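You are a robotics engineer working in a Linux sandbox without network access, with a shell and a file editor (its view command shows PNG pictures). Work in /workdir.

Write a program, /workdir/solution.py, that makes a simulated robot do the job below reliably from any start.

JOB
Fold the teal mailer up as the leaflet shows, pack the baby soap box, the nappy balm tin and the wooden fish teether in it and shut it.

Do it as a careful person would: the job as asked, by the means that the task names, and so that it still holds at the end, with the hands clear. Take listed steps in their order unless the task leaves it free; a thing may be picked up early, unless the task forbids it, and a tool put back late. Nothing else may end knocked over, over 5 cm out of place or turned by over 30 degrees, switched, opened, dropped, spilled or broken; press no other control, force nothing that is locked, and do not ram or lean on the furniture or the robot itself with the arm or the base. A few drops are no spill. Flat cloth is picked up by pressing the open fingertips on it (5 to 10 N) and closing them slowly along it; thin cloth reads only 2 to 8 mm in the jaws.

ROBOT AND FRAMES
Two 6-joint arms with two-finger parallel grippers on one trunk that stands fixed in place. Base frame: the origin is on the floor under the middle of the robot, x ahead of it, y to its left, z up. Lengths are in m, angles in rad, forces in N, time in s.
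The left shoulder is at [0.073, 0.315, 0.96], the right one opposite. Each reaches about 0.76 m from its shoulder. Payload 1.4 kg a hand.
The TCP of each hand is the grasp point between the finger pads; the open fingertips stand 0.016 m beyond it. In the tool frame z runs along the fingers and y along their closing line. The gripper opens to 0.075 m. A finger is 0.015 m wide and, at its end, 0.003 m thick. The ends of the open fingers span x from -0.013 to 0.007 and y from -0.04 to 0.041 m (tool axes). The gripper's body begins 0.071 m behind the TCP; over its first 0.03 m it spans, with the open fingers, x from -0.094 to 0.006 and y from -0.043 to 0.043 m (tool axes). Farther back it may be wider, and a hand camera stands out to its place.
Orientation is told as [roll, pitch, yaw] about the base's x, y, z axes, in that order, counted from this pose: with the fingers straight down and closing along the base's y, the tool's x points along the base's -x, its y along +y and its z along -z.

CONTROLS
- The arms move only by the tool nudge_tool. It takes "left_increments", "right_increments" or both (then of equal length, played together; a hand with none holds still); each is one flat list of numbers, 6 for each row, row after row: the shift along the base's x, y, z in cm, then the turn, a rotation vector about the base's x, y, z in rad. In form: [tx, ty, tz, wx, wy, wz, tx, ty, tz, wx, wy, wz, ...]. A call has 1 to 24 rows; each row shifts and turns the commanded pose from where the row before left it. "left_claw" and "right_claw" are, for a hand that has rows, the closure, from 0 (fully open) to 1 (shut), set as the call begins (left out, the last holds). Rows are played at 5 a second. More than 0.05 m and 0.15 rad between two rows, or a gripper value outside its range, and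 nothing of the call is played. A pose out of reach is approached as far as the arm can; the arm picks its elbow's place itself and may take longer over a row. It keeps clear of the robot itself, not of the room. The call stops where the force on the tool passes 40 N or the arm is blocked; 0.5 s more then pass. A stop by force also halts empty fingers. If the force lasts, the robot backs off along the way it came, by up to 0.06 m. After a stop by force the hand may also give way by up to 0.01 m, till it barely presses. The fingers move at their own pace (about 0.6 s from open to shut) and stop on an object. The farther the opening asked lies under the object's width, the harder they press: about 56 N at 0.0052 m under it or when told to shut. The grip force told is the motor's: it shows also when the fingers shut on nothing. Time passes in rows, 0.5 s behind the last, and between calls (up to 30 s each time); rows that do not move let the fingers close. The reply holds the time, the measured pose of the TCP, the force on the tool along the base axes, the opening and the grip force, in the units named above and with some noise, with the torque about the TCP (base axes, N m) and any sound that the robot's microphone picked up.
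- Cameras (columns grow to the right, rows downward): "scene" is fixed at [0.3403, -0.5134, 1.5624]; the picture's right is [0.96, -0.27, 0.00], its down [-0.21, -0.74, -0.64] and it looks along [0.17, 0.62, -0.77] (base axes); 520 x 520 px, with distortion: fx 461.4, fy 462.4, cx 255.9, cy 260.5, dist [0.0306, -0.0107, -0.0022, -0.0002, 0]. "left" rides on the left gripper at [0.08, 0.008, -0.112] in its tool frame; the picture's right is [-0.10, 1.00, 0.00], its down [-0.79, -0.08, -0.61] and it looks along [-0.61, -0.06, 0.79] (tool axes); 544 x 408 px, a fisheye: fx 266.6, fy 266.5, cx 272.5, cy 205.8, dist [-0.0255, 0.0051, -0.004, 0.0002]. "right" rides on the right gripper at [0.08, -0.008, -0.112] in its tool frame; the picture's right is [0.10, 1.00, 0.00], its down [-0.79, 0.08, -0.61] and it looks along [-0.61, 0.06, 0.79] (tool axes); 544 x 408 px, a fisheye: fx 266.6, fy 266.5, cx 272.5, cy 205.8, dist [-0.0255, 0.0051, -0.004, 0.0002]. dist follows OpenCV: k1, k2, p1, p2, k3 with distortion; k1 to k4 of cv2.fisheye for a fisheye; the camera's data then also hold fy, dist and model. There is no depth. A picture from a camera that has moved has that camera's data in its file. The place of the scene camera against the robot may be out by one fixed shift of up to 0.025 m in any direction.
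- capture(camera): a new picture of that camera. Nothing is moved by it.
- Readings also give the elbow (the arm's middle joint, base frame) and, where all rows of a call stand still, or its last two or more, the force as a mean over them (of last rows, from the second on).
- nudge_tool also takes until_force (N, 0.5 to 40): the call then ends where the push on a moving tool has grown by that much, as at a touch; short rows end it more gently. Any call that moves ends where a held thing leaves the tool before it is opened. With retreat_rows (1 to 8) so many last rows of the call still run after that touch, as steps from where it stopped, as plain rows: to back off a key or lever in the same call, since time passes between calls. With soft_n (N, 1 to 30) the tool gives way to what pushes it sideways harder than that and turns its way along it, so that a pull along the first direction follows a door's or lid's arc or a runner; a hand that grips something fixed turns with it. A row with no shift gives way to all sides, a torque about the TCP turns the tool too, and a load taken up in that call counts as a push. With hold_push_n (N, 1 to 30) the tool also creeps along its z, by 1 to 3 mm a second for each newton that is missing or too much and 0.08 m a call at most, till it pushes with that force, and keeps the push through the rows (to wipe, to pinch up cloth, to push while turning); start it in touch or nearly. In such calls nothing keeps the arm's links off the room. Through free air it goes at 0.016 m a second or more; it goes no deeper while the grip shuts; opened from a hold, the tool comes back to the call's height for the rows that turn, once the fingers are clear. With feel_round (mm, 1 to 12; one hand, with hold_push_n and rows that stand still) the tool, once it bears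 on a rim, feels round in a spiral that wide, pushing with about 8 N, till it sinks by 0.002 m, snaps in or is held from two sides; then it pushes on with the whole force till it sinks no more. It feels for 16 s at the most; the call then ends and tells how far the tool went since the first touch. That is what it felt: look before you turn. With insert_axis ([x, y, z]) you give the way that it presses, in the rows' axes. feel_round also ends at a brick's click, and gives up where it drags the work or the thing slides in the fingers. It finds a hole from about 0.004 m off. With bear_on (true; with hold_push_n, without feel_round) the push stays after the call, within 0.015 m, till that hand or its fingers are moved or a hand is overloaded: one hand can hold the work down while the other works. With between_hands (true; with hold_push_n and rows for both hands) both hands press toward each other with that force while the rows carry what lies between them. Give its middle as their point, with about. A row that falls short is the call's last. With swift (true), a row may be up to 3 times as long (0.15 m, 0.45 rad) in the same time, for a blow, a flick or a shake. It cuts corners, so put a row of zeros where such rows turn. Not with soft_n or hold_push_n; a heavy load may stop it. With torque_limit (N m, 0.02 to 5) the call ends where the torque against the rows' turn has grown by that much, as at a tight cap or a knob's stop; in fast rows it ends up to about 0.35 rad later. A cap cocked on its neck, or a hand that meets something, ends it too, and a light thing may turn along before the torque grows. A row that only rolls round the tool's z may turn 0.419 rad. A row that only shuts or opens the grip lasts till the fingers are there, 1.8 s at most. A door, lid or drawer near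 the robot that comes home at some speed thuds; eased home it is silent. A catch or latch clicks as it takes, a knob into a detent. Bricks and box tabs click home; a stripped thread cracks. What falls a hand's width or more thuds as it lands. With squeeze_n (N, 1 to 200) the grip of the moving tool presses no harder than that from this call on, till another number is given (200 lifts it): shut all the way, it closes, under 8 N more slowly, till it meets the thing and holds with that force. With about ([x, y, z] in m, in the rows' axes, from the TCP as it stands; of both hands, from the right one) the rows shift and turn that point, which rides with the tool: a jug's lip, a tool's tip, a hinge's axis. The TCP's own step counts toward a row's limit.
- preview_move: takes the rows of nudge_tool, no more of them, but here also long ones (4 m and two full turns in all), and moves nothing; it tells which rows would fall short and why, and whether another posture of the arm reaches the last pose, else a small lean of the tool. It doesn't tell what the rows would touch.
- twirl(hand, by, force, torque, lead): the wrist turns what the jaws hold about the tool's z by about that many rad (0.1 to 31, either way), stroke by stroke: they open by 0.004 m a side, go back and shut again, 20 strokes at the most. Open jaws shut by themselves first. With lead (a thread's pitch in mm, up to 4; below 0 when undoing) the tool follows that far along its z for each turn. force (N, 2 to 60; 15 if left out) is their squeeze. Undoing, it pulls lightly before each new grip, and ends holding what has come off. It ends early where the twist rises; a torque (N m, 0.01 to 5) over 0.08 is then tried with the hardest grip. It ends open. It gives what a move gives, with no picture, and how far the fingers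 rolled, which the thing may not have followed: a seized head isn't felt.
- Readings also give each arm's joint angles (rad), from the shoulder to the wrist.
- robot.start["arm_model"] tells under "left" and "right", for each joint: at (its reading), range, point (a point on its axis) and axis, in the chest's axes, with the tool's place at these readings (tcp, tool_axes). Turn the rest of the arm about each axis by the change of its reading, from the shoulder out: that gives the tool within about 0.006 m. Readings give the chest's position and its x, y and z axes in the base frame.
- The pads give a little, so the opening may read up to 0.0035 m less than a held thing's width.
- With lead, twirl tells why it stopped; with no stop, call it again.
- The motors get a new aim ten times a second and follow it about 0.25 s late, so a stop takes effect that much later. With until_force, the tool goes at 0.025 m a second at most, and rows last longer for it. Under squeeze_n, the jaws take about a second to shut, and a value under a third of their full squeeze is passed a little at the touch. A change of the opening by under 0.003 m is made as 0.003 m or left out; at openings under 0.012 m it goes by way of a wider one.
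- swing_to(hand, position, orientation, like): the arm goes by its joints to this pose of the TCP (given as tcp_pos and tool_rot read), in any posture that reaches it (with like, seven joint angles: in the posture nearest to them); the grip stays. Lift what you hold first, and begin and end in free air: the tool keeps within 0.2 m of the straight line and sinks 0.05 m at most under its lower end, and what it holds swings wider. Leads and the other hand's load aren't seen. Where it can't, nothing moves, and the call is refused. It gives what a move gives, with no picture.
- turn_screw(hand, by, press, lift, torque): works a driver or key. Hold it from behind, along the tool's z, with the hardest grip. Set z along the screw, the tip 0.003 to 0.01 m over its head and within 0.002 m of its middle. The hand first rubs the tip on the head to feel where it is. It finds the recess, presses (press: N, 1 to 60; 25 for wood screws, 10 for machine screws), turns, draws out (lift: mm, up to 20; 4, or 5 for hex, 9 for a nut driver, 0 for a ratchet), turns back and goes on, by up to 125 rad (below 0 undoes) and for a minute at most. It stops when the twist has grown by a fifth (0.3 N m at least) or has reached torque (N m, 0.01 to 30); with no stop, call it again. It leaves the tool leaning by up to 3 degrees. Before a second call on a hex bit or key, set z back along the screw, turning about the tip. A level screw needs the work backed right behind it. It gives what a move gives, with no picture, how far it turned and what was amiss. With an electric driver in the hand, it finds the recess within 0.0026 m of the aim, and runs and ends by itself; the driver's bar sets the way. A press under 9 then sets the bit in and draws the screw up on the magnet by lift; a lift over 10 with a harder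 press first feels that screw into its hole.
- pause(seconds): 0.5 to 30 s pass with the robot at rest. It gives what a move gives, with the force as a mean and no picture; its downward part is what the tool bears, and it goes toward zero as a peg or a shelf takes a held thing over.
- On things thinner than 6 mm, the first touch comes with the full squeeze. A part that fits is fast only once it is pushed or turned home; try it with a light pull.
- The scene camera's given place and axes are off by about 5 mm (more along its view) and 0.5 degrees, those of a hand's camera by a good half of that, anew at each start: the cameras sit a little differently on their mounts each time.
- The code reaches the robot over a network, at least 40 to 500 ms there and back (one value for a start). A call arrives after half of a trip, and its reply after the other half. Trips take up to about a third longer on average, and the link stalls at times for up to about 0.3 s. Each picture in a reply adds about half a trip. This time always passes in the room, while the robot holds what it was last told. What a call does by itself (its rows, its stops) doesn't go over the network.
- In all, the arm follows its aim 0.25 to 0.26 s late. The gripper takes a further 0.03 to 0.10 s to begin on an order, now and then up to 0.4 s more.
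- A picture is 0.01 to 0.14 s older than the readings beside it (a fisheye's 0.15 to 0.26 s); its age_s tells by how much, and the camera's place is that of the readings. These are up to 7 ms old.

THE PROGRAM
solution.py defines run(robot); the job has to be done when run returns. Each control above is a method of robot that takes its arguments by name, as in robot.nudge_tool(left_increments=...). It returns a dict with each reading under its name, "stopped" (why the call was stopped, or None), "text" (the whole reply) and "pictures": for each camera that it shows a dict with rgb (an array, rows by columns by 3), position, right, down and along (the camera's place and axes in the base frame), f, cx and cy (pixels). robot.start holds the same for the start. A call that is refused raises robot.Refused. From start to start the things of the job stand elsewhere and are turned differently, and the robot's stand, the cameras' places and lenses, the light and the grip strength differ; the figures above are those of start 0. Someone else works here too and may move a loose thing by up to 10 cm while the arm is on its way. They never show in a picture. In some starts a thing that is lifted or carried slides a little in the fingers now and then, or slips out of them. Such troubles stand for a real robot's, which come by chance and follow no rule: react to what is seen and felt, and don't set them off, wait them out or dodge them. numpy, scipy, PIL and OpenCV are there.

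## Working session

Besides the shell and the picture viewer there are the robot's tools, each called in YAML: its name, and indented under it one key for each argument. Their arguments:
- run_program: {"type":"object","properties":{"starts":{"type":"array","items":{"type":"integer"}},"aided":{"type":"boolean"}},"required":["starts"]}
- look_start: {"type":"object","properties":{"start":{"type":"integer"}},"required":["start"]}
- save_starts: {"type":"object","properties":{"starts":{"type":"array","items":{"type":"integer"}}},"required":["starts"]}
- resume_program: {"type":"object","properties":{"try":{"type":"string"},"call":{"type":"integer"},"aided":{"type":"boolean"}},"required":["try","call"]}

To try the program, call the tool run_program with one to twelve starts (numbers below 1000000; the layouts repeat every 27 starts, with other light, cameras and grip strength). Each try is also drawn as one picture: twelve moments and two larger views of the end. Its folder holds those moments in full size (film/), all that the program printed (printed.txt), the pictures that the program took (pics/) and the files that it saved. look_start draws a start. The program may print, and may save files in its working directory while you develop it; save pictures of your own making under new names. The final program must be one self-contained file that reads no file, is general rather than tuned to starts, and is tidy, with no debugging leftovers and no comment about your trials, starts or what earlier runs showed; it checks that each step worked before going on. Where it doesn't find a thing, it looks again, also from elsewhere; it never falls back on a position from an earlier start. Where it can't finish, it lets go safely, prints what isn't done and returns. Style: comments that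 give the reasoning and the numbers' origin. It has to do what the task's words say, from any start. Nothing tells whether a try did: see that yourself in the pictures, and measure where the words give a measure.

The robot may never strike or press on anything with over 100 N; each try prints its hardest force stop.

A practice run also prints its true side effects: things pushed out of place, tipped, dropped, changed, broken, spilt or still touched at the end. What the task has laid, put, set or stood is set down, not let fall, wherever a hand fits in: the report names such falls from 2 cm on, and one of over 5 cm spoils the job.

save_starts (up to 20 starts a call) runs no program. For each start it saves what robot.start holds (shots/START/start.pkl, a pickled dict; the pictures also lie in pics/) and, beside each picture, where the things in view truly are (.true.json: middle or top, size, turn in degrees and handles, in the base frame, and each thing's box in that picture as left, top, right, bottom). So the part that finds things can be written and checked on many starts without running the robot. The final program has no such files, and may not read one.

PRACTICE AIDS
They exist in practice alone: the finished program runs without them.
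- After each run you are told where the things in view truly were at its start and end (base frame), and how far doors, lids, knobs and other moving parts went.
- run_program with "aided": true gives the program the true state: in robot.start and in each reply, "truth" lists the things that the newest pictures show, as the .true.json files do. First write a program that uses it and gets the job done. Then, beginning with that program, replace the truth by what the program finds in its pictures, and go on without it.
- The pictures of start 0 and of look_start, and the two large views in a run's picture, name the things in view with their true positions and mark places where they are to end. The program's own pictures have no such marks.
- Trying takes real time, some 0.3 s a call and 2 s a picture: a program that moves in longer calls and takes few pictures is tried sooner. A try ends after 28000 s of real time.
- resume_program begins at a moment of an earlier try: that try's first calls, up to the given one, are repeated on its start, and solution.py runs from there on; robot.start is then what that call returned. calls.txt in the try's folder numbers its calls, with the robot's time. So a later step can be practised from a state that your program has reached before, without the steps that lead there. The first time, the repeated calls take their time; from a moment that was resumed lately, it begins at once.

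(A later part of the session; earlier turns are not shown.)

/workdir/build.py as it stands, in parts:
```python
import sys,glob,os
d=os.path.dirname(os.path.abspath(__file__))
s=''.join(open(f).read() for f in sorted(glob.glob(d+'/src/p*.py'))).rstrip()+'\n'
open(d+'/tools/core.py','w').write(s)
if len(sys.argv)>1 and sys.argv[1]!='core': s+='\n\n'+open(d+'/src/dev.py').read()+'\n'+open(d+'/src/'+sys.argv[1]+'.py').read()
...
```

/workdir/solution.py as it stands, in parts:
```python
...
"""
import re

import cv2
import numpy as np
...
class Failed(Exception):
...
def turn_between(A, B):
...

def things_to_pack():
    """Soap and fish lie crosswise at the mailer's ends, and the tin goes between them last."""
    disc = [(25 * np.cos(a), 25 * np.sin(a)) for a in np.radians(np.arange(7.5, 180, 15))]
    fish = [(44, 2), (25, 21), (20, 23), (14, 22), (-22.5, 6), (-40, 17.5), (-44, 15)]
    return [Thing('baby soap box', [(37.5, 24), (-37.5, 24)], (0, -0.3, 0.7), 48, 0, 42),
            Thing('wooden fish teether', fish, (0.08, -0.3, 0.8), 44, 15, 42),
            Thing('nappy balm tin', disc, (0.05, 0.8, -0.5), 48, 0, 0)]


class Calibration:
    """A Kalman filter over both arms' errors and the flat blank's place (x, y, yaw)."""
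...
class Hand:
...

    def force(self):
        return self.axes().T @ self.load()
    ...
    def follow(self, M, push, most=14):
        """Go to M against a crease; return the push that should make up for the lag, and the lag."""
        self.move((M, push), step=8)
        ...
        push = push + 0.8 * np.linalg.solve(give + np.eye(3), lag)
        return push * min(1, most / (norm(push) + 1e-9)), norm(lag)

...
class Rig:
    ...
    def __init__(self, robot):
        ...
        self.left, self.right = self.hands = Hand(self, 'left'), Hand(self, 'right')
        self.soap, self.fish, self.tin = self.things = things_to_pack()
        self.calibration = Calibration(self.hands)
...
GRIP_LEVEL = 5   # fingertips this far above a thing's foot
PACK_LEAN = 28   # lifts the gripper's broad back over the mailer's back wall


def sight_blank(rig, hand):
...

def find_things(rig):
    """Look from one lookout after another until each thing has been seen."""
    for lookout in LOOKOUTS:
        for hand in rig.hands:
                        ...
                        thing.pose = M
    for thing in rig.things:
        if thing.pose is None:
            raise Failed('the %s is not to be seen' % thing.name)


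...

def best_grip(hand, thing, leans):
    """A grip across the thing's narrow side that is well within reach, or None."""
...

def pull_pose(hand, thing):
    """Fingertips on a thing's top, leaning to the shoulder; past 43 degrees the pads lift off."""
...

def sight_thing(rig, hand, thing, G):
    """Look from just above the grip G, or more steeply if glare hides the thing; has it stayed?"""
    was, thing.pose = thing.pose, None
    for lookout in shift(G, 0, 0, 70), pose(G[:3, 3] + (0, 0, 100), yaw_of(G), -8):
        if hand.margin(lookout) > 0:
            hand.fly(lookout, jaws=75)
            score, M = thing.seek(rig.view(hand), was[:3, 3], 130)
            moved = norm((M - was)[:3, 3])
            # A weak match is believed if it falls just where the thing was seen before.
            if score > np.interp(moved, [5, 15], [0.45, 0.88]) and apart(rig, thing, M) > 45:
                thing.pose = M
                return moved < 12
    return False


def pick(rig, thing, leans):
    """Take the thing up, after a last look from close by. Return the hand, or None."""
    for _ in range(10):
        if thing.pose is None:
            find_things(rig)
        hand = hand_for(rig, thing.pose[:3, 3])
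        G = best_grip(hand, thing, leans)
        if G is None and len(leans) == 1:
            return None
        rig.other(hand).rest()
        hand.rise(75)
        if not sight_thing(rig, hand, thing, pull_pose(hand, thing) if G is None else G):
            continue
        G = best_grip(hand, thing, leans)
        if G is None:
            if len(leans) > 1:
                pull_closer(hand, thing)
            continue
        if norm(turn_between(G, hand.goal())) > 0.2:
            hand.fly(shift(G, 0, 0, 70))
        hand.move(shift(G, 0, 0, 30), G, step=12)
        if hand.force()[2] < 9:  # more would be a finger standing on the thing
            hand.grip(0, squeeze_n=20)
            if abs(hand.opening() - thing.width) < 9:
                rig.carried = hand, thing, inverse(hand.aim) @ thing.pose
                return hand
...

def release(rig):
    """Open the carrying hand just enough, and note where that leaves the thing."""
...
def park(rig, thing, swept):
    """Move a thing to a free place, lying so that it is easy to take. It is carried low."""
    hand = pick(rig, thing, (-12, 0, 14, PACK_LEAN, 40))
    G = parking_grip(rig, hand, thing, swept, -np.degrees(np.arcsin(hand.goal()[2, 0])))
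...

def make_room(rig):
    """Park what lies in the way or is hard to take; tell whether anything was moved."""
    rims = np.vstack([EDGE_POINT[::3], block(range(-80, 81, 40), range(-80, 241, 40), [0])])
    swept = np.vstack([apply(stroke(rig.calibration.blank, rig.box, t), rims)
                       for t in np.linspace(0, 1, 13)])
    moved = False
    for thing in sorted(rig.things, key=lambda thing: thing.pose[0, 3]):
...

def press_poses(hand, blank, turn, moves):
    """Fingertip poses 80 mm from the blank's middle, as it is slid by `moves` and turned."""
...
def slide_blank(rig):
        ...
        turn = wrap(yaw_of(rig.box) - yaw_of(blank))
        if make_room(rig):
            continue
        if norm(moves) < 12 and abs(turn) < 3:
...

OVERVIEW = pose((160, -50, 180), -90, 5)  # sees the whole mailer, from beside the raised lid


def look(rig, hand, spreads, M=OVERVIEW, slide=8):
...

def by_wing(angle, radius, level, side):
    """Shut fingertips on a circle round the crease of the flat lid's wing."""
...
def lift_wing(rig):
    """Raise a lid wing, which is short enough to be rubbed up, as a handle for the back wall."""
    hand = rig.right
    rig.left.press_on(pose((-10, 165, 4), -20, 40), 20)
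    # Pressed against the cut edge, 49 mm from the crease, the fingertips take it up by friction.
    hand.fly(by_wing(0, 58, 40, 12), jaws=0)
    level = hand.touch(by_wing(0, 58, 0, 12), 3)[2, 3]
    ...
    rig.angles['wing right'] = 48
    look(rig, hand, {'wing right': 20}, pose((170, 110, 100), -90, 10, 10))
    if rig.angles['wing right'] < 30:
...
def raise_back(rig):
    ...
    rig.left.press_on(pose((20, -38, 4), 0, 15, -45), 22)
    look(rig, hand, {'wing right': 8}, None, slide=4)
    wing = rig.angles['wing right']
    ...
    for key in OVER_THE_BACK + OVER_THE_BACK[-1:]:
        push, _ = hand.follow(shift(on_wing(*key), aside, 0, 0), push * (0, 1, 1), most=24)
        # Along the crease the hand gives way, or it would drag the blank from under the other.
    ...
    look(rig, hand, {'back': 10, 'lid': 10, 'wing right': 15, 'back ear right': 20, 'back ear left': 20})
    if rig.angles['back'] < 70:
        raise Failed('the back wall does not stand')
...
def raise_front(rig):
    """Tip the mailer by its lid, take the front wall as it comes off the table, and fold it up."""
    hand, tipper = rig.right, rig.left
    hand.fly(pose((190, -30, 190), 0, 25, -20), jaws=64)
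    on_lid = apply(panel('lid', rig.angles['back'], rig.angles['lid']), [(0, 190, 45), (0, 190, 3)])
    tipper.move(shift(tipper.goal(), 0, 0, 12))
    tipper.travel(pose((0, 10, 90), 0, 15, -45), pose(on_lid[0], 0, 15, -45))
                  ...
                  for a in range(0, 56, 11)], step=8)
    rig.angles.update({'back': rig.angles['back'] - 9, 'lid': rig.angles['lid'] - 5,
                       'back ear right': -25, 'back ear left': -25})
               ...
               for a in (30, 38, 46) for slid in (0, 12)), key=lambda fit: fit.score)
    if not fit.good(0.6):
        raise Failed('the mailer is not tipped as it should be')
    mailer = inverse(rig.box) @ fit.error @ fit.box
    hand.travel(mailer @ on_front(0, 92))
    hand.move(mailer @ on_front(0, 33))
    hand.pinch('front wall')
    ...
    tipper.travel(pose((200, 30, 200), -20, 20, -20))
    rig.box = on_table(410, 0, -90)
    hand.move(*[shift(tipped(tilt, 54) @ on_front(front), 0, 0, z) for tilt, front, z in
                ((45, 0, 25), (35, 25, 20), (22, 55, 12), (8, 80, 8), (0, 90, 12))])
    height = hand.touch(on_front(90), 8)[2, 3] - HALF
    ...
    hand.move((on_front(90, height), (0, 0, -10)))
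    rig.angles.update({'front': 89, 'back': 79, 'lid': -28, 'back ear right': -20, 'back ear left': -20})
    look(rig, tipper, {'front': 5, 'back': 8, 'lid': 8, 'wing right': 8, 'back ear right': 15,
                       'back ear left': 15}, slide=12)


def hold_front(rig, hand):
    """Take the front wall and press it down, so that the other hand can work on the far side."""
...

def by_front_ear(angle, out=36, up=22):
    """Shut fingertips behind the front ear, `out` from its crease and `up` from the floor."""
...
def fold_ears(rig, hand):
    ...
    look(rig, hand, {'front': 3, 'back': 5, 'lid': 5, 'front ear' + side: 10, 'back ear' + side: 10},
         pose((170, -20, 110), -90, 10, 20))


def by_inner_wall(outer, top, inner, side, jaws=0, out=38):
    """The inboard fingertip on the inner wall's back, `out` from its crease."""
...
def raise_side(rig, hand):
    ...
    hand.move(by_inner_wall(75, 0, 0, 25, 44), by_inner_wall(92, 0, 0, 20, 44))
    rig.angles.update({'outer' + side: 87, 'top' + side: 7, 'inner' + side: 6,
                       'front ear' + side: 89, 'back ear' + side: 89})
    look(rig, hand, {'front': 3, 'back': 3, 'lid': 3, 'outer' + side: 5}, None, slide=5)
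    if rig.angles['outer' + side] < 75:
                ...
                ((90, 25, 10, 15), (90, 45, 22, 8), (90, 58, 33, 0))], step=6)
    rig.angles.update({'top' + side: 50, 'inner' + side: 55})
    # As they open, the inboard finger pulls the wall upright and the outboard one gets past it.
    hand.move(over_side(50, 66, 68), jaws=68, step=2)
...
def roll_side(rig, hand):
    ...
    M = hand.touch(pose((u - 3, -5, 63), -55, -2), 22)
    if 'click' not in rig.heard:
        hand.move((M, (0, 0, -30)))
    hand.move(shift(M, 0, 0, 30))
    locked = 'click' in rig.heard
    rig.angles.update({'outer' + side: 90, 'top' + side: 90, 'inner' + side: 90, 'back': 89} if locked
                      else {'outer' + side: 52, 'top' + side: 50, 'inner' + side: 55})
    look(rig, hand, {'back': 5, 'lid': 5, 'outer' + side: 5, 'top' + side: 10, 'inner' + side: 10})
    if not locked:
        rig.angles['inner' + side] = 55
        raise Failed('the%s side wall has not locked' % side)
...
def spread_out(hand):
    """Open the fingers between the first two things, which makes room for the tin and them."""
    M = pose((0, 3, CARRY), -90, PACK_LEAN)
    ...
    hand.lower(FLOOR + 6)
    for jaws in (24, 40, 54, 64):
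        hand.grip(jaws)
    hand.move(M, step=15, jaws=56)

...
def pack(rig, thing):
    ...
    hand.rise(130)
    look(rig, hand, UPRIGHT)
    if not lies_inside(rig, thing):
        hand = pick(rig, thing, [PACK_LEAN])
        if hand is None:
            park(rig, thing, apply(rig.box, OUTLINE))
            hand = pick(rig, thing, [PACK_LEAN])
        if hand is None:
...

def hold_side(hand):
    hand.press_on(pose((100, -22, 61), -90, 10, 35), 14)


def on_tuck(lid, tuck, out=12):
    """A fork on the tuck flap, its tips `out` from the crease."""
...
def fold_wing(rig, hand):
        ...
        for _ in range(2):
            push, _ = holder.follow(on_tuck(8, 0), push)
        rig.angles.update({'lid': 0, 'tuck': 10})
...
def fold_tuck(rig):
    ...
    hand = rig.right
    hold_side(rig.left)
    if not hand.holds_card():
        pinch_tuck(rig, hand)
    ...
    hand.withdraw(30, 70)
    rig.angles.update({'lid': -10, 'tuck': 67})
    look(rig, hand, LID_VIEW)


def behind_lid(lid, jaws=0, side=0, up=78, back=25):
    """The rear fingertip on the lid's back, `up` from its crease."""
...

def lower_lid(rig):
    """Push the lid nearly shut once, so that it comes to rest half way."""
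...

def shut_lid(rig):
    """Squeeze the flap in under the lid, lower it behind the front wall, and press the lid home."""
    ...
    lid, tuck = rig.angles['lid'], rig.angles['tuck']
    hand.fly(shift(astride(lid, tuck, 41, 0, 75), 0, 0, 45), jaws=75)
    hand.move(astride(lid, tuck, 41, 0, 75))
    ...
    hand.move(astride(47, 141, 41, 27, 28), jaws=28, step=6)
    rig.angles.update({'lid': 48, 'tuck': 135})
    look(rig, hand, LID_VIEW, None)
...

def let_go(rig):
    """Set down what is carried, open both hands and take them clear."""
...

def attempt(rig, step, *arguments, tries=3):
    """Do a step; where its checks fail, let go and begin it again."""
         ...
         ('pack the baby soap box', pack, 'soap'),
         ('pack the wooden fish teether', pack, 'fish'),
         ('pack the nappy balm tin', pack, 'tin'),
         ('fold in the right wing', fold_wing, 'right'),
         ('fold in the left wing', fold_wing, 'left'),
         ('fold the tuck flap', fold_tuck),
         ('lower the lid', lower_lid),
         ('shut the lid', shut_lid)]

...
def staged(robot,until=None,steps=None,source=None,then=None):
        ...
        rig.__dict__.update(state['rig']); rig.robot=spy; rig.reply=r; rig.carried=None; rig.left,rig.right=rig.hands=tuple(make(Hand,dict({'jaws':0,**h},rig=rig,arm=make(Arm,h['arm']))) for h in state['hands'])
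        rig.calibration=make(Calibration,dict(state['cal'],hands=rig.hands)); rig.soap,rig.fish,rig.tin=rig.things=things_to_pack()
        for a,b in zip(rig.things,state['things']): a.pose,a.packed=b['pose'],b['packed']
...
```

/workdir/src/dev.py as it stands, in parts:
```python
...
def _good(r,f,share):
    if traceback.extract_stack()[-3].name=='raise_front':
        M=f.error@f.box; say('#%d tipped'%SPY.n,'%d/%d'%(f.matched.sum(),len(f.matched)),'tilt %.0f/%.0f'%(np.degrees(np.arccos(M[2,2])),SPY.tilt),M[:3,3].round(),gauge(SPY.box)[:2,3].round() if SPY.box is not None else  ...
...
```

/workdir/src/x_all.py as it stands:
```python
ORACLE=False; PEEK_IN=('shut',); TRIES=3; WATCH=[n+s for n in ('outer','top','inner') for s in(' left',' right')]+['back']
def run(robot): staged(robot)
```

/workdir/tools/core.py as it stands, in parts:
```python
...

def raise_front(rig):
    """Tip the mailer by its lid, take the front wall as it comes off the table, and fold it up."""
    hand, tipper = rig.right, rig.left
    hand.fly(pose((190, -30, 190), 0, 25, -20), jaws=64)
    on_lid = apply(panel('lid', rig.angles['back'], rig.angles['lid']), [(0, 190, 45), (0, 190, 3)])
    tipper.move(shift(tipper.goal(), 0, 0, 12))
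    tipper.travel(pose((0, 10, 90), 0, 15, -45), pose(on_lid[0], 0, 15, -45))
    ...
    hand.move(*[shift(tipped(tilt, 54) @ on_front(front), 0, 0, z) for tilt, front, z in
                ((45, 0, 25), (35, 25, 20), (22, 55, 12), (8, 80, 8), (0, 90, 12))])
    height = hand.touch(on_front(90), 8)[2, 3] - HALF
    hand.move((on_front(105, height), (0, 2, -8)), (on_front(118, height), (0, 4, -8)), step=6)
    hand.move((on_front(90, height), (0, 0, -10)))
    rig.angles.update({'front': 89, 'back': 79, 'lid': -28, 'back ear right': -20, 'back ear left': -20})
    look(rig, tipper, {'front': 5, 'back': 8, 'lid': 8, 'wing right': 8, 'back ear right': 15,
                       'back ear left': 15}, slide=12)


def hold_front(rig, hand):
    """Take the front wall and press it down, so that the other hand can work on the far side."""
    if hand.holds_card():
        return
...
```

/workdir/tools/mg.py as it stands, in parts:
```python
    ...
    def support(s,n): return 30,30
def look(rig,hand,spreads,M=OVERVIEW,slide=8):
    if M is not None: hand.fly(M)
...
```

```bash
cd /workdir && cp -r src src_bak_110 && python3 - <<'E'
import sys; sys.path.insert(0,'tools')
from ed import *
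# ---- things
between('p3b','def things_to_pack():',None,'''def things_to_pack():
    """The first two go to the mailer's ends, `slot` from its middle, and the last between them."""
    disc = [(25 * np.cos(a), 25 * np.sin(a)) for a in np.radians(np.arange(7.5, 180, 15))]
    fish = [(44, 2), (25, 21), (20, 23), (14, 22), (-22.5, 6), (-40, 17.5), (-44, 15)]
    return [Thing('baby soap box', [(37.5, 24), (-37.5, 24)], (0, -0.3, 0.7), 48, 0, 42),
            Thing('nappy balm tin', disc, (0.05, 0.8, -0.5), 48, 0, 42),
            Thing('wooden fish teether', fish, (0.08, -0.3, 0.8), 44, 15, 0)]


''')
sub('p4','self.soap, self.fish, self.tin = self.things','self.soap, self.tin, self.fish = self.things')
sub('dev','rig.soap,rig.fish,rig.tin=rig.things','rig.soap,rig.tin,rig.fish=rig.things')
sub('p9','''         ('pack the wooden fish teether', pack, 'fish'),
         ('pack the nappy balm tin', pack, 'tin'),
''','''         ('pack the nappy balm tin', pack, 'tin'),
         ('pack the wooden fish teether', pack, 'fish'),
''')
sub('p7','''which makes room for the tin and them."""''','''which makes room for the third."""''')
sub('p7','for jaws in (24, 40, 54, 64):','for jaws in (24, 40, 52, 60):')
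sub('p7','hand.move(M, step=15, jaws=56)','hand.move(M, step=15, jaws=52)')
sub('p5','''    for thing in rig.things:
        if thing.pose is None:
            raise Failed('the %s is not to be seen' % thing.name)
''','''    missing = [thing.name for thing in rig.things if thing.pose is None]
    if missing:
        for thing in rig.things:  # it may lie where another is believed to be
            thing.pose = thing.pose if thing.packed else None
        raise Failed('the %s is not to be seen' % ' and the '.join(missing))
''')
between('p5','def best_grip(','def pull_pose(','''def finger_room(hand, thing, G):
    """How far the open fingertips at the grip G stay from the other things."""
    tips = apply(hand.to_base(G), block((-8, 8), (-43, 43), [0]))
    return min([-cv2.pointPolygonTest(np.float32(other.outline), (x, y), True)
                for other in hand.rig.things if other is not thing and other.pose is not None
                for x, y, _ in apply(inverse(other.pose), tips)] + [np.inf])


def best_grip(hand, thing, leans=GRIP_LEANS):
    """A grip across the thing's narrow side that is free and well within reach, or None."""
    M = hand.to_own(thing.pose)
    grips = [(min(0.3, hand.margin(G, shift(G, 0, 0, 70)), finger_room(hand, thing, G) / 60)
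              - abs(lean - PACK_LEAN) / 500 - abs(wrap(azimuth + 90)) / 5000, G)
             for azimuth in (range(0, 360, 15) if thing.round else yaw_of(M) + np.array([0, 180]))
             for lean in leans for G in [pose(apply(M, (thing.waist, 0, GRIP_LEVEL)), azimuth, lean)]]
    margin, G = max(grips, key=lambda grip: grip[0])
    return G if margin > 0.04 else None


''')
sub('p5','''PACK_LEAN = 28   # lifts the gripper's broad back over the mailer's back wall
''','''PACK_LEAN = 28   # lifts the gripper's broad back over the mailer's back wall
GRIP_LEANS = (-12, 0, 14, PACK_LEAN, 40)
''')
sub('p5','hand = pick(rig, thing, (-12, 0, 14, PACK_LEAN, 40))','hand = pick(rig, thing, GRIP_LEANS)')
between('p5','def sight_thing(','def release(','''def sight_thing(rig, hand, thing, G):
    """The thing's pose, seen from just above the grip G or more steeply; None if it isn't seen."""
    for lookout in shift(G, 0, 0, 70), pose(G[:3, 3] + (0, 0, 100), yaw_of(G), -8):
        if hand.margin(lookout) > 0:
            hand.fly(lookout, jaws=75)
            score, M = thing.seek(rig.view(hand), thing.pose[:3, 3], 130)
            # A weak match is believed if it falls just where the thing was seen before.
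            moved = norm((M - thing.pose)[:3, 3])
            if score > np.interp(moved, [5, 15], [0.45, 0.88]) and apart(rig, thing, M) > 45:
                return M
    return None


def pick(rig, thing, leans):
    """Take the thing up, after a last look from close by. Return the hand, or None."""
    for _ in range(12):
        lost = thing.pose is None
        if lost:
            find_things(rig)
        hand = hand_for(rig, thing.pose[:3, 3])
        G = best_grip(hand, thing, leans)
        if G is None and len(leans) == 1:
            return None
        rig.other(hand).rest()
        hand.rise(75)
        was, seen = thing.pose, sight_thing(rig, hand, thing, pull_pose(hand, thing) if G is None else G)
        # Glare may hide it from close by; then the place where it has just been found will do.
        thing.pose = was if seen is None and lost else seen
        if thing.pose is None or norm((thing.pose - was)[:3, 3]) > 12:
            continue
        G = best_grip(hand, thing, leans)
        if G is None:
            if len(leans) > 1:
                pull_closer(hand, thing)
            continue
        if norm(turn_between(G, hand.goal())) > 0.2:
            hand.fly(shift(G, 0, 0, 70))
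        hand.move(shift(G, 0, 0, 30), G, step=12)
        if hand.force()[2] < 9:  # more would be a finger standing on the thing
            hand.grip(0, squeeze_n=20)
            if abs(hand.opening() - thing.width) < 9:
                rig.carried = hand, thing, inverse(hand.aim) @ thing.pose
                return hand
            hand.grip(75, squeeze_n=200)
    raise Failed('the %s could not be picked up' % thing.name)


''')
between('p5','def make_room(','def press_poses(','''def pull_lane(rig, thing):
    """The ground that a thing will be pulled over, which is none if it can be gripped."""
    hand = hand_for(rig, thing.pose[:3, 3])
    if thing.packed or best_grip(hand, thing) is not None:
        return np.zeros((0, 3))
    x, y, _ = hand.arm.points[0] - thing.pose[:3, 3]
    return apply(on_table(*thing.pose[:2, 3], np.degrees(np.arctan2(y, x))),
                 block(range(0, 181, 20), (-35, 0, 35), [0]))


def make_room(rig, swept):
    """Park what lies in the way or is hard to take; tell whether anything was moved."""
    moved = False
    for thing in sorted(rig.things, key=lambda thing: (len(pull_lane(rig, thing)), thing.pose[0, 3])):
        hand = hand_for(rig, thing.pose[:3, 3])
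        clear = np.vstack([swept] + [pull_lane(rig, other) for other in rig.things if other is not thing])
        awkward = best_grip(hand, thing, [PACK_LEAN]) is None or room_for(rig, thing, thing.pose, clear) < 0
        if awkward and not thing.packed and parking_grip(rig, hand, thing, clear, PACK_LEAN) is not None:
            attempt(rig, park, thing, clear)
            moved = True
    return moved


''')
sub('p5','''    find_things(rig)
    for _ in range(16):
''','''    rims = np.vstack([EDGE_POINT[::3], block(range(-80, 81, 40), range(-80, 241, 40), [0])])
    find_things(rig)
    for _ in range(16):
''')
sub('p5','''        if make_room(rig):
''','''        if make_room(rig, np.vstack([apply(stroke(blank, rig.box, t), rims)
                                     for t in np.linspace(0, 1, 13)])):
''')
sub('p7','''            park(rig, thing, apply(rig.box, OUTLINE))
''','''            make_room(rig, apply(rig.box, OUTLINE))
''')
sub('p7','''    look(rig, hand, UPRIGHT)
    if not lies_inside''','''    look(rig, hand, UPRIGHT)
    bring_back(rig, hand)
    if not lies_inside''')
# ---- look
between('p6','def look(','def by_wing(','''def look(rig, hand, spreads, M=OVERVIEW, slide=8, guesses=({},)):
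    """Measure the mailer's place and the creases named in `spreads` from the pose M.

    `guesses` are the states that it may be in, each as the angles that differ from those known.
    """
    if M is not None:
        hand.fly(M)
    view = rig.view(hand)
    fit = max((measure(view, rig.box, {**rig.angles, **guess}, spreads, slide) for guess in guesses),
              key=lambda fit: fit.score)
    if not fit.good(0.5):
        raise Failed('the mailer does not look as it should')
    rig.box, rig.angles = fit.box, fit.angles
    return fit


''')
sub('p6','''    hand = rig.right
    rig.left.press_on(pose((-10, 165, 4), -20, 40), 20)
''','''    hand = rig.right
    look(rig, hand, {'wing right': 10})
    rig.left.press_on(pose((-10, 165, 4), -20, 40), 20)
''')
sub('p6','''    look(rig, hand, {'wing right': 20}, pose((170, 110, 100), -90, 10, 10))''','''    look(rig, hand, {'wing right': 20}, BY_THE_WING)''')
sub('p6','''sees the whole mailer, from beside the raised lid
''','''sees the whole mailer, from beside the raised lid
BY_THE_WING = pose((180, 110, 100), -90, 10, 10)
''')
between('p6',"    look(rig, hand, {'wing right': 8}, None, slide=4)","        push, _ = hand.follow(shift(on_wing(*key)",'''    look(rig, hand, {'wing right': 8, **dict.fromkeys(rig.angles, 8)}, BY_THE_WING, slide=4)
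    back, lid, wing = [rig.angles.get(name, 0) for name in ('back', 'lid', 'wing right')]
    keys = [key for key in OVER_THE_BACK if key[0] > back + 10]
    hand.fly(on_wing(back, lid, wing, keys[0][3], 45), jaws=20)
    hand.move(on_wing(back, lid, wing, keys[0][3]), step=6)
    hand.pinch('lid wing')
    push, aside = FREE, 0
    for key in keys + keys[-1:]:
        rig.angles.update(back=max(back, key[0] / 2), lid=key[1] / 2)  # if it were let go here
''')
sub('p6',"if rig.angles['back'] < 70:","if rig.angles['back'] < 74:")
between('p6',"    hand, tipper = rig.right, rig.left\n","    hand.fly(pose((190, -30, 190), 0, 25","""    hand, tipper = rig.right, rig.left
    look(rig, hand, {'front': 10, 'back': 5, 'lid': 5})
    front = rig.angles['front']
""")
between('p6',"    rig.angles.update({'back': rig.angles['back'] - 9","    if not fit.good(0.6):","""    angles = {**rig.angles, 'back': rig.angles['back'] - 9, 'lid': rig.angles['lid'] - 5,
              'back ear right': -25, 'back ear left': -25}
    view, spreads = rig.view(hand), {'back': 5, 'lid': 5, 'back ear right': 10, 'back ear left': 10}
    fit = max((Fit(view, shift(rig.box @ tipped(a, 85), slid, 0, 0), angles, spreads, 1e-3, (8, 3))
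               for a in (30, 38, 46) for slid in (0, 12)), key=lambda fit: fit.score)
""")
sub('p6',"on_front(0, 92)","on_front(front, 92)")
sub('p6',"on_front(0, 33)","on_front(front, 33)")
sub('p6',"    rig.box = on_table(410, 0, -90)\n","    rig.box, rig.angles = WORKPLACE, {**angles, 'front': 60, 'back': 79, 'lid': -28}\n")
sub('p6',"""@ on_front(front), 0, 0, z) for tilt, front, z in
""","""@ on_front(max(front, angle)), 0, 0, z) for tilt, angle, z in
""")
sub('p6',"""    rig.angles.update({'front': 89, 'back': 79, 'lid': -28, 'back ear right': -20, 'back ear left': -20})
""","""    rig.angles['front'] = 89
""")
sub('p6',"""                       'back ear left': 15}, slide=12)
""","""                       'back ear left': 15}, slide=12)
    if not hand.holds_card() or rig.angles['front'] < 75:
        raise Failed('the front wall does not stand')
""")
sub('p6',"BY_THE_WING = pose(","WORKPLACE = on_table(410, 0, -90)  # for the mailer, once its walls stand\nBY_THE_WING = pose(")
between('p6','def hold_front(','def by_front_ear(','''def astray(rig):
    return norm((rig.box - WORKPLACE)[:3, 3]) > 30 or abs(wrap(yaw_of(rig.box) + 90)) > 12


def hold_front(rig, hand):
    """Take the front wall and press it down, so that the other hand can work on the far side."""
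    if hand.holds_card():
        return
    other = rig.other(hand)
    if other.holds_card():
        other.withdraw(24, 50)
    other.rest()
    look(rig, hand, {'front': 5, 'back': 5, 'lid': 5})
    hand.fly(on_front(rig.angles['front'], 95), jaws=30)
    hand.move(on_front(rig.angles['front']))
    hand.pinch('front wall')
    if astray(rig):  # the next move then takes the mailer along
        rig.box = WORKPLACE
        hand.move(shift(on_front(89), 0, 0, 3), step=6)
    hand.touch(on_front(89), 10)


def bring_back(rig, hand):
    """Slide a mailer that has strayed to where it is in reach, unless the lid bars the way."""
    if astray(rig) and rig.angles['lid'] < 8 and not rig.other(hand).holds_card():
        hold_front(rig, hand)
        hand.withdraw(24, 50)
        look(rig, hand, {'lid': 5}, slide=12)


''')
sub('p6',"""         pose((170, -20, 110), -90, 10, 20))
""","""         pose((170, -20, 110), -90, 10, 20))
    if min(rig.angles['front ear' + side], rig.angles['back ear' + side]) < 60:
        raise Failed('a%s ear has not stayed folded' % side)
""")
# ---- side wall states
sub('p6',"""    rig.angles.update({'top' + side: 50, 'inner' + side: 55})
""","""    rig.angles.update(side_wall(side, *SPRUNG))
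""")
sub('p6','def by_inner_wall(','''# A rolled side wall's outer, top and inner crease: sprung open, stuck on its tabs, and locked.
SPRUNG, STUCK, LOCKED = (52, 50, 55), (90, 70, 107), (90, 90, 90)


def side_wall(side, outer, top, inner):
    return {'outer' + side: outer, 'top' + side: top, 'inner' + side: inner}


def by_inner_wall(''')
sub('p6',"""    rig.angles.update({'outer' + side: 87, 'top' + side: 7, 'inner' + side: 6,
                       'front ear' + side: 89, 'back ear' + side: 89})
""","""    rig.angles.update({**side_wall(side, 87, 7, 6), 'front ear' + side: 89, 'back ear' + side: 89})
""")
between('p6',"    locked = 'click' in rig.heard\n",None,"""    if 'click' not in rig.heard:
        look(rig, hand, {'back': 5, 'lid': 5, **side_wall(side, 4, 4, 4)}, slide=4,
             guesses=[side_wall(side, *state) for state in (SPRUNG, STUCK)])
        raise Failed('the%s side wall has not locked' % side)
    rig.angles.update(side_wall(side, *LOCKED), back=89)
    look(rig, hand, {'back': 5, 'lid': 5})


""")
# ---- closing
between('p8','def hold_side(','def on_tuck(','''def hold_side(rig, hand):
    """Press a side wall down, clear of the lid's way, unless the hand does so already."""
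    if not hand.push.any():
        look(rig, hand, LID_VIEW)
        bring_back(rig, hand)
        hand.press_on(pose((100, -22, 61), -90, 10, 35), 16)


''')
sub('p8',"        hold_side(hand)\n","        hold_side(rig, hand)\n")
sub('p8',"    hold_side(rig.left)\n","    hold_side(rig, rig.left)\n")
sub('p8',"""    rig.angles.update({'lid': -10, 'tuck': 67})
    look(rig, hand, LID_VIEW)
""","""    rig.angles.update({'lid': -10, 'tuck': 67})
    look(rig, hand, LID_VIEW)
    if rig.angles['tuck'] < 50:
        raise Failed('the tuck flap has not stayed folded')
""")
between('p8','def lower_lid(','def shut_lid(','''def lower_lid(rig, hand):
    """Push the lid nearly shut once, so that it comes to rest half way."""
    def by_corner(lid):
        """Near the holding hand, or the mailer would swing round that."""
        return shift(behind_lid(lid, up=92, back=np.interp(lid, [0, 50], [40, 25])), -55, 0, 0)

    behind = by_corner(rig.angles['lid'] - 11)
    hand.fly(shift(behind, 185, 0, 40), jaws=0)
    hand.move(shift(behind, 125, 0, 10), behind, step=15)
    push = FREE
    for lid in (5, 20, 35, 50, 65, 80):
        if lid > rig.angles['lid']:
            push, _ = hand.follow(by_corner(lid), push, most=8)
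    hand.move(*map(by_corner, (60, 40, 20)))
    hand.rise(185)
    rig.angles.update({'lid': 42, 'tuck': 67})
    look(rig, hand, LID_VIEW)
    if rig.angles['lid'] < 28:
        raise Failed('the lid has not come down')


''')
between('p8','def shut_lid(',"    hand.fly(shift(astride(lid, tuck, 41, 0, 75)",'''def tuck_in(rig, hand):
    """Squeeze the flap in under the lid, and lower it behind the front wall."""
    lid, tuck = rig.angles['lid'], rig.angles['tuck']
''')
between('p8',"    rig.angles.update({'lid': 48, 'tuck': 135})",None,'''    look(rig, hand, LID_VIEW, None, guesses=[{'lid': 48, 'tuck': 135}, {'lid': 60, 'tuck': 120}])
    rig.angles.update({'lid': 42, 'tuck': 70})  # if it were let go here
    hand.move(*[(astride(lid, 140, 41, lid - 22, 28), (0, -0.5, -2)) for lid in (54, 60, 67)], step=6)
    if hand.lag() > 20:
        raise Failed('the tuck flap has not gone in')
    for key in ((68, 127, 38, 38, 35), (69, 110, 33, 28, 44)):
        hand.move((astride(*key), (0, -0.5, -2)), jaws=key[-1], step=6)
    hand.move((behind_lid(71, 52, -15, 75), (0, 0, -2)), jaws=52, step=6)
    hand.move((behind_lid(74, 60, 0, 75), (0, 0, -2)), jaws=60, step=6)


def shut_lid(rig):
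    """Bring the lid down, get the flap in and press the lid home, from wherever it stands."""
    hand = rig.right
    hold_side(rig, rig.left)
    if rig.angles['lid'] < 28:
        lower_lid(rig, hand)
    if rig.angles['lid'] < 68:
        tuck_in(rig, hand)
    else:
        hand.fly(shift(behind_lid(74, 60), 0, 0, 40), jaws=60)
    for lid, press in ((80, 3), (90, 3), (90, 10)):
        hand.move((behind_lid(lid, 60), (0, 0, -press)), step=6)
        if hand.lag() > 16:
            raise Failed('the lid does not go down')
    hand.rise(130)
    rig.left.relax()
    rig.left.move(shift(rig.left.goal(), 10, 0, 60))
    rig.left.rest()
    look(rig, hand, {'lid': 4, 'tuck': 4}, guesses=[{}, {'lid': 76, 'tuck': 98}, {'lid': 89, 'tuck': 90}])
    if rig.angles['lid'] < 85:
        raise Failed('the lid has not stayed shut')
    hand.rest()


''')
sub('p4','''    def force(self):''','''    def lag(self):
        return norm(self.goal()[:3, 3] - self.tip())

    def force(self):''')
sub('p4','''"""Go to M against a crease; return the push that should make up for the lag, and the lag."""''','''"""Go to M against a crease, and return the push that should make up for the lag."""''')
sub('p4',"return push * min(1, most / (norm(push) + 1e-9)), norm(lag)","return push * min(1, most / (norm(push) + 1e-9))")
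sub('p6','push, _ = hand.follow','push = hand.follow'); sub('p8','push, _ = hand.follow','push = hand.follow'); sub('p8','push, _ = holder.follow','push = holder.follow')
sub('p9',"         ('lower the lid', lower_lid),\n","")
between('p9','def let_go(','def attempt(','''def set_down(rig):
    """Put what is carried on the table, unless it has slipped out."""
    hand, thing, _ = rig.carried
    if abs(hand.opening() - thing.width) > 12:
        rig.carried = thing.pose = None
        return
    if np.abs(hand.goal()[:2, 3]).max() < 170:  # over the mailer
        hand.rise(CARRY)
        hand.fly(pose((210, -20, CARRY), -90, PACK_LEAN))
    hand.lower(GRIP_LEVEL)
    release(rig)


def let_go(rig):
    """Free both hands and take them clear; a move that fails here doesn't bar the others."""
    if rig.carried:
        with suppress(Failed):
            set_down(rig)
    rig.carried = None
    for hand in rig.hands:
        with suppress(Failed):
            hand.relax()
            hand.grip(min(75, hand.opening() + 25), squeeze_n=200)
            hand.move(backed(hand.goal(), 50), step=12)
    for hand in rig.hands:
        with suppress(Failed):
            hand.rise(min(hand.goal()[2, 3] + 30, 200))
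            hand.rest()


''')
sub('p0','import re\n','import re\nfrom contextlib import suppress\n')
between('p9','def run(robot):',None,'''def run(robot):
    rig = Rig(robot)
    for done, (_, step, *names) in enumerate(STEPS):
        try:
            attempt(rig, step, *[getattr(rig, name) for name in names])
        except Failed as why:
            let_go(rig)
            print('Stopped, as %s. Not done: %s.' % (why, '; '.join(row[0] for row in STEPS[done:])))
            return
    print('The mailer is folded, packed and shut.')
''')
E
sed -i 's/PEEK_IN=(.shut.,)/PEEK_IN=("shut",)/' src/x_all.py; python3 build.py core && python3 build.py x_all && python3 -m pyflakes solution.py 2>&1 | head; cd tools && sed -i 's/def look(rig,hand,spreads,M=OVERVIEW,slide=8):/def look(rig,hand,spreads,M=OVERVIEW,slide=8,guesses=({},)):\n    rig.angles={**dict.fromkeys(spreads,0),**rig.angles,**guesses[-1]}/' mg.py && python3 mg.py 0.08
```

```text
1920 lines
2066 lines
python3.13: No module named pyflakes
('<lambda>', 14, 'l') 0.01 0.66 j2 [ 20. -38.  26.]
('raise_back', 1330, 'l') 0.02 0.66 j2 [ 20. -38.  34.]
('raise_back', 1340, 'r') 0.04 0.04 j5 [113.  -7.  64.]
('raise_back', 1345, 'r') 0.07 0.07 j5 [113.  -6.  62.]
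('raise_front', 1373, 'l') 0.01 0.66 j2 [ 20. -38.  10.]
('raise_front', 1387, 'r') -0.40 -0.40 j3 [ 45.  10. 151.]
('raise_front', 1388, 'r') -0.21 -0.21 j3 [ 45.   5. 143.]
('raise_front', 1393, 'r') -0.51 -0.51 j3 [ 45.   4. 128.]
('fold_ears', 1455, 'l') 0.05 0.34 j2 [151. -73.  93.]
('fold_ears', 1456, 'l') 0.06 0.32 j2 [147. -73.  79.]
('fold_ears', 1460, 'l') -0.02 -0.02 j3 [161. 100.  52.]
('fold_ears', 1461, 'l') 0.02 0.02 j3 [151.  96.  45.]
('fold_ears', 1455, 'r') 0.05 0.34 j2 [151. -73.  93.]
('fold_ears', 1456, 'r') 0.06 0.32 j2 [147. -73.  79.]
('fold_ears', 1460, 'r') 0.00 0.00 j3 [161.  96.  57.]
('fold_ears', 1461, 'r') 0.05 0.05 j3 [151.  93.  49.]
('pinch_tuck', 1703, 'l') -0.01 -0.01 j3 [ 57. 114. 218.]
('pinch_tuck', 1704, 'l') 0.01 0.01 j3 [ 51. 116. 207.]
('lower_lid', 1787, 'r') 0.08 0.08 j3 [155.  92. 183.]
('lower_lid', 1788, 'r') 0.07 0.07 j3 [-30.  92. 143.]
```

```bash
cd /workdir && python3 - <<'E'
import sys; sys.path.insert(0,'tools')
from ed import *
sub('p6','''def raise_front(rig):
    """Tip the mailer by its lid, take the front wall as it comes off the table, and fold it up."""
    hand, tipper = rig.right, rig.left
    look(rig, hand, {'front': 10, 'back': 5, 'lid': 5})
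    front = rig.angles['front']
''','''def lift_front(rig, hand, tipper):
    """Tip the mailer by its lid, take the front wall as it comes off the table, and stand it up."""
    front = rig.angles['front']
''')
sub('p6','''(8, 80, 8), (0, 90, 12))])
''','''(8, 80, 8), (0, 90, 12))])


def raise_front(rig):
    """Fold the front wall beyond upright, and go on holding it."""
    hand = rig.right
    look(rig, hand, {'front': 10, 'back': 5, 'lid': 5})
    if rig.angles['front'] < 45:
        lift_front(rig, hand, rig.left)
    else:
        hold_front(rig, hand)
''')
sub('p6','''    look(rig, tipper, {'front': 5, 'back': 8, 'lid': 8, 'wing right': 8, 'back ear right': 15,
                       'back ear left': 15}, slide=12)''','''    look(rig, rig.left, {'front': 5, 'back': 8, 'lid': 8, 'wing right': 8, 'back ear right': 15,
                         'back ear left': 15}, slide=12)''')
sub('p8',"""    look(rig, hand, {'lid': 4, 'tuck': 4}, guesses=[{}, {'lid': 76, 'tuck': 98}, {'lid': 89, 'tuck': 90}])""","""    look(rig, hand, {'lid': 4, 'tuck': 4},
         guesses=[{'lid': lid, 'tuck': tuck} for lid, tuck in ((42, 70), (76, 98), (89, 90))])""")
sub('dev',"name=='raise_front'","name=='lift_front'")
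E
python3 build.py core && python3 build.py x_all && cd tools && python3 mg.py 0.03
```

```text
1929 lines
2075 lines
('<lambda>', 14, 'l') 0.01 0.66 j2 [ 20. -38.  26.]
('raise_back', 1330, 'l') 0.02 0.66 j2 [ 20. -38.  34.]
('hold_front', 1423, 'l') -0.10 0.62 j2 [ 25. -52.  18.]
('fold_ears', 1468, 'l') -0.01 -0.01 j3 [161.  98.  55.]
('fold_ears', 1468, 'r') 0.00 0.00 j3 [161.  96.  57.]
('pinch_tuck', 1711, 'l') 0.02 0.02 j3 [ 57. 108. 221.]
```

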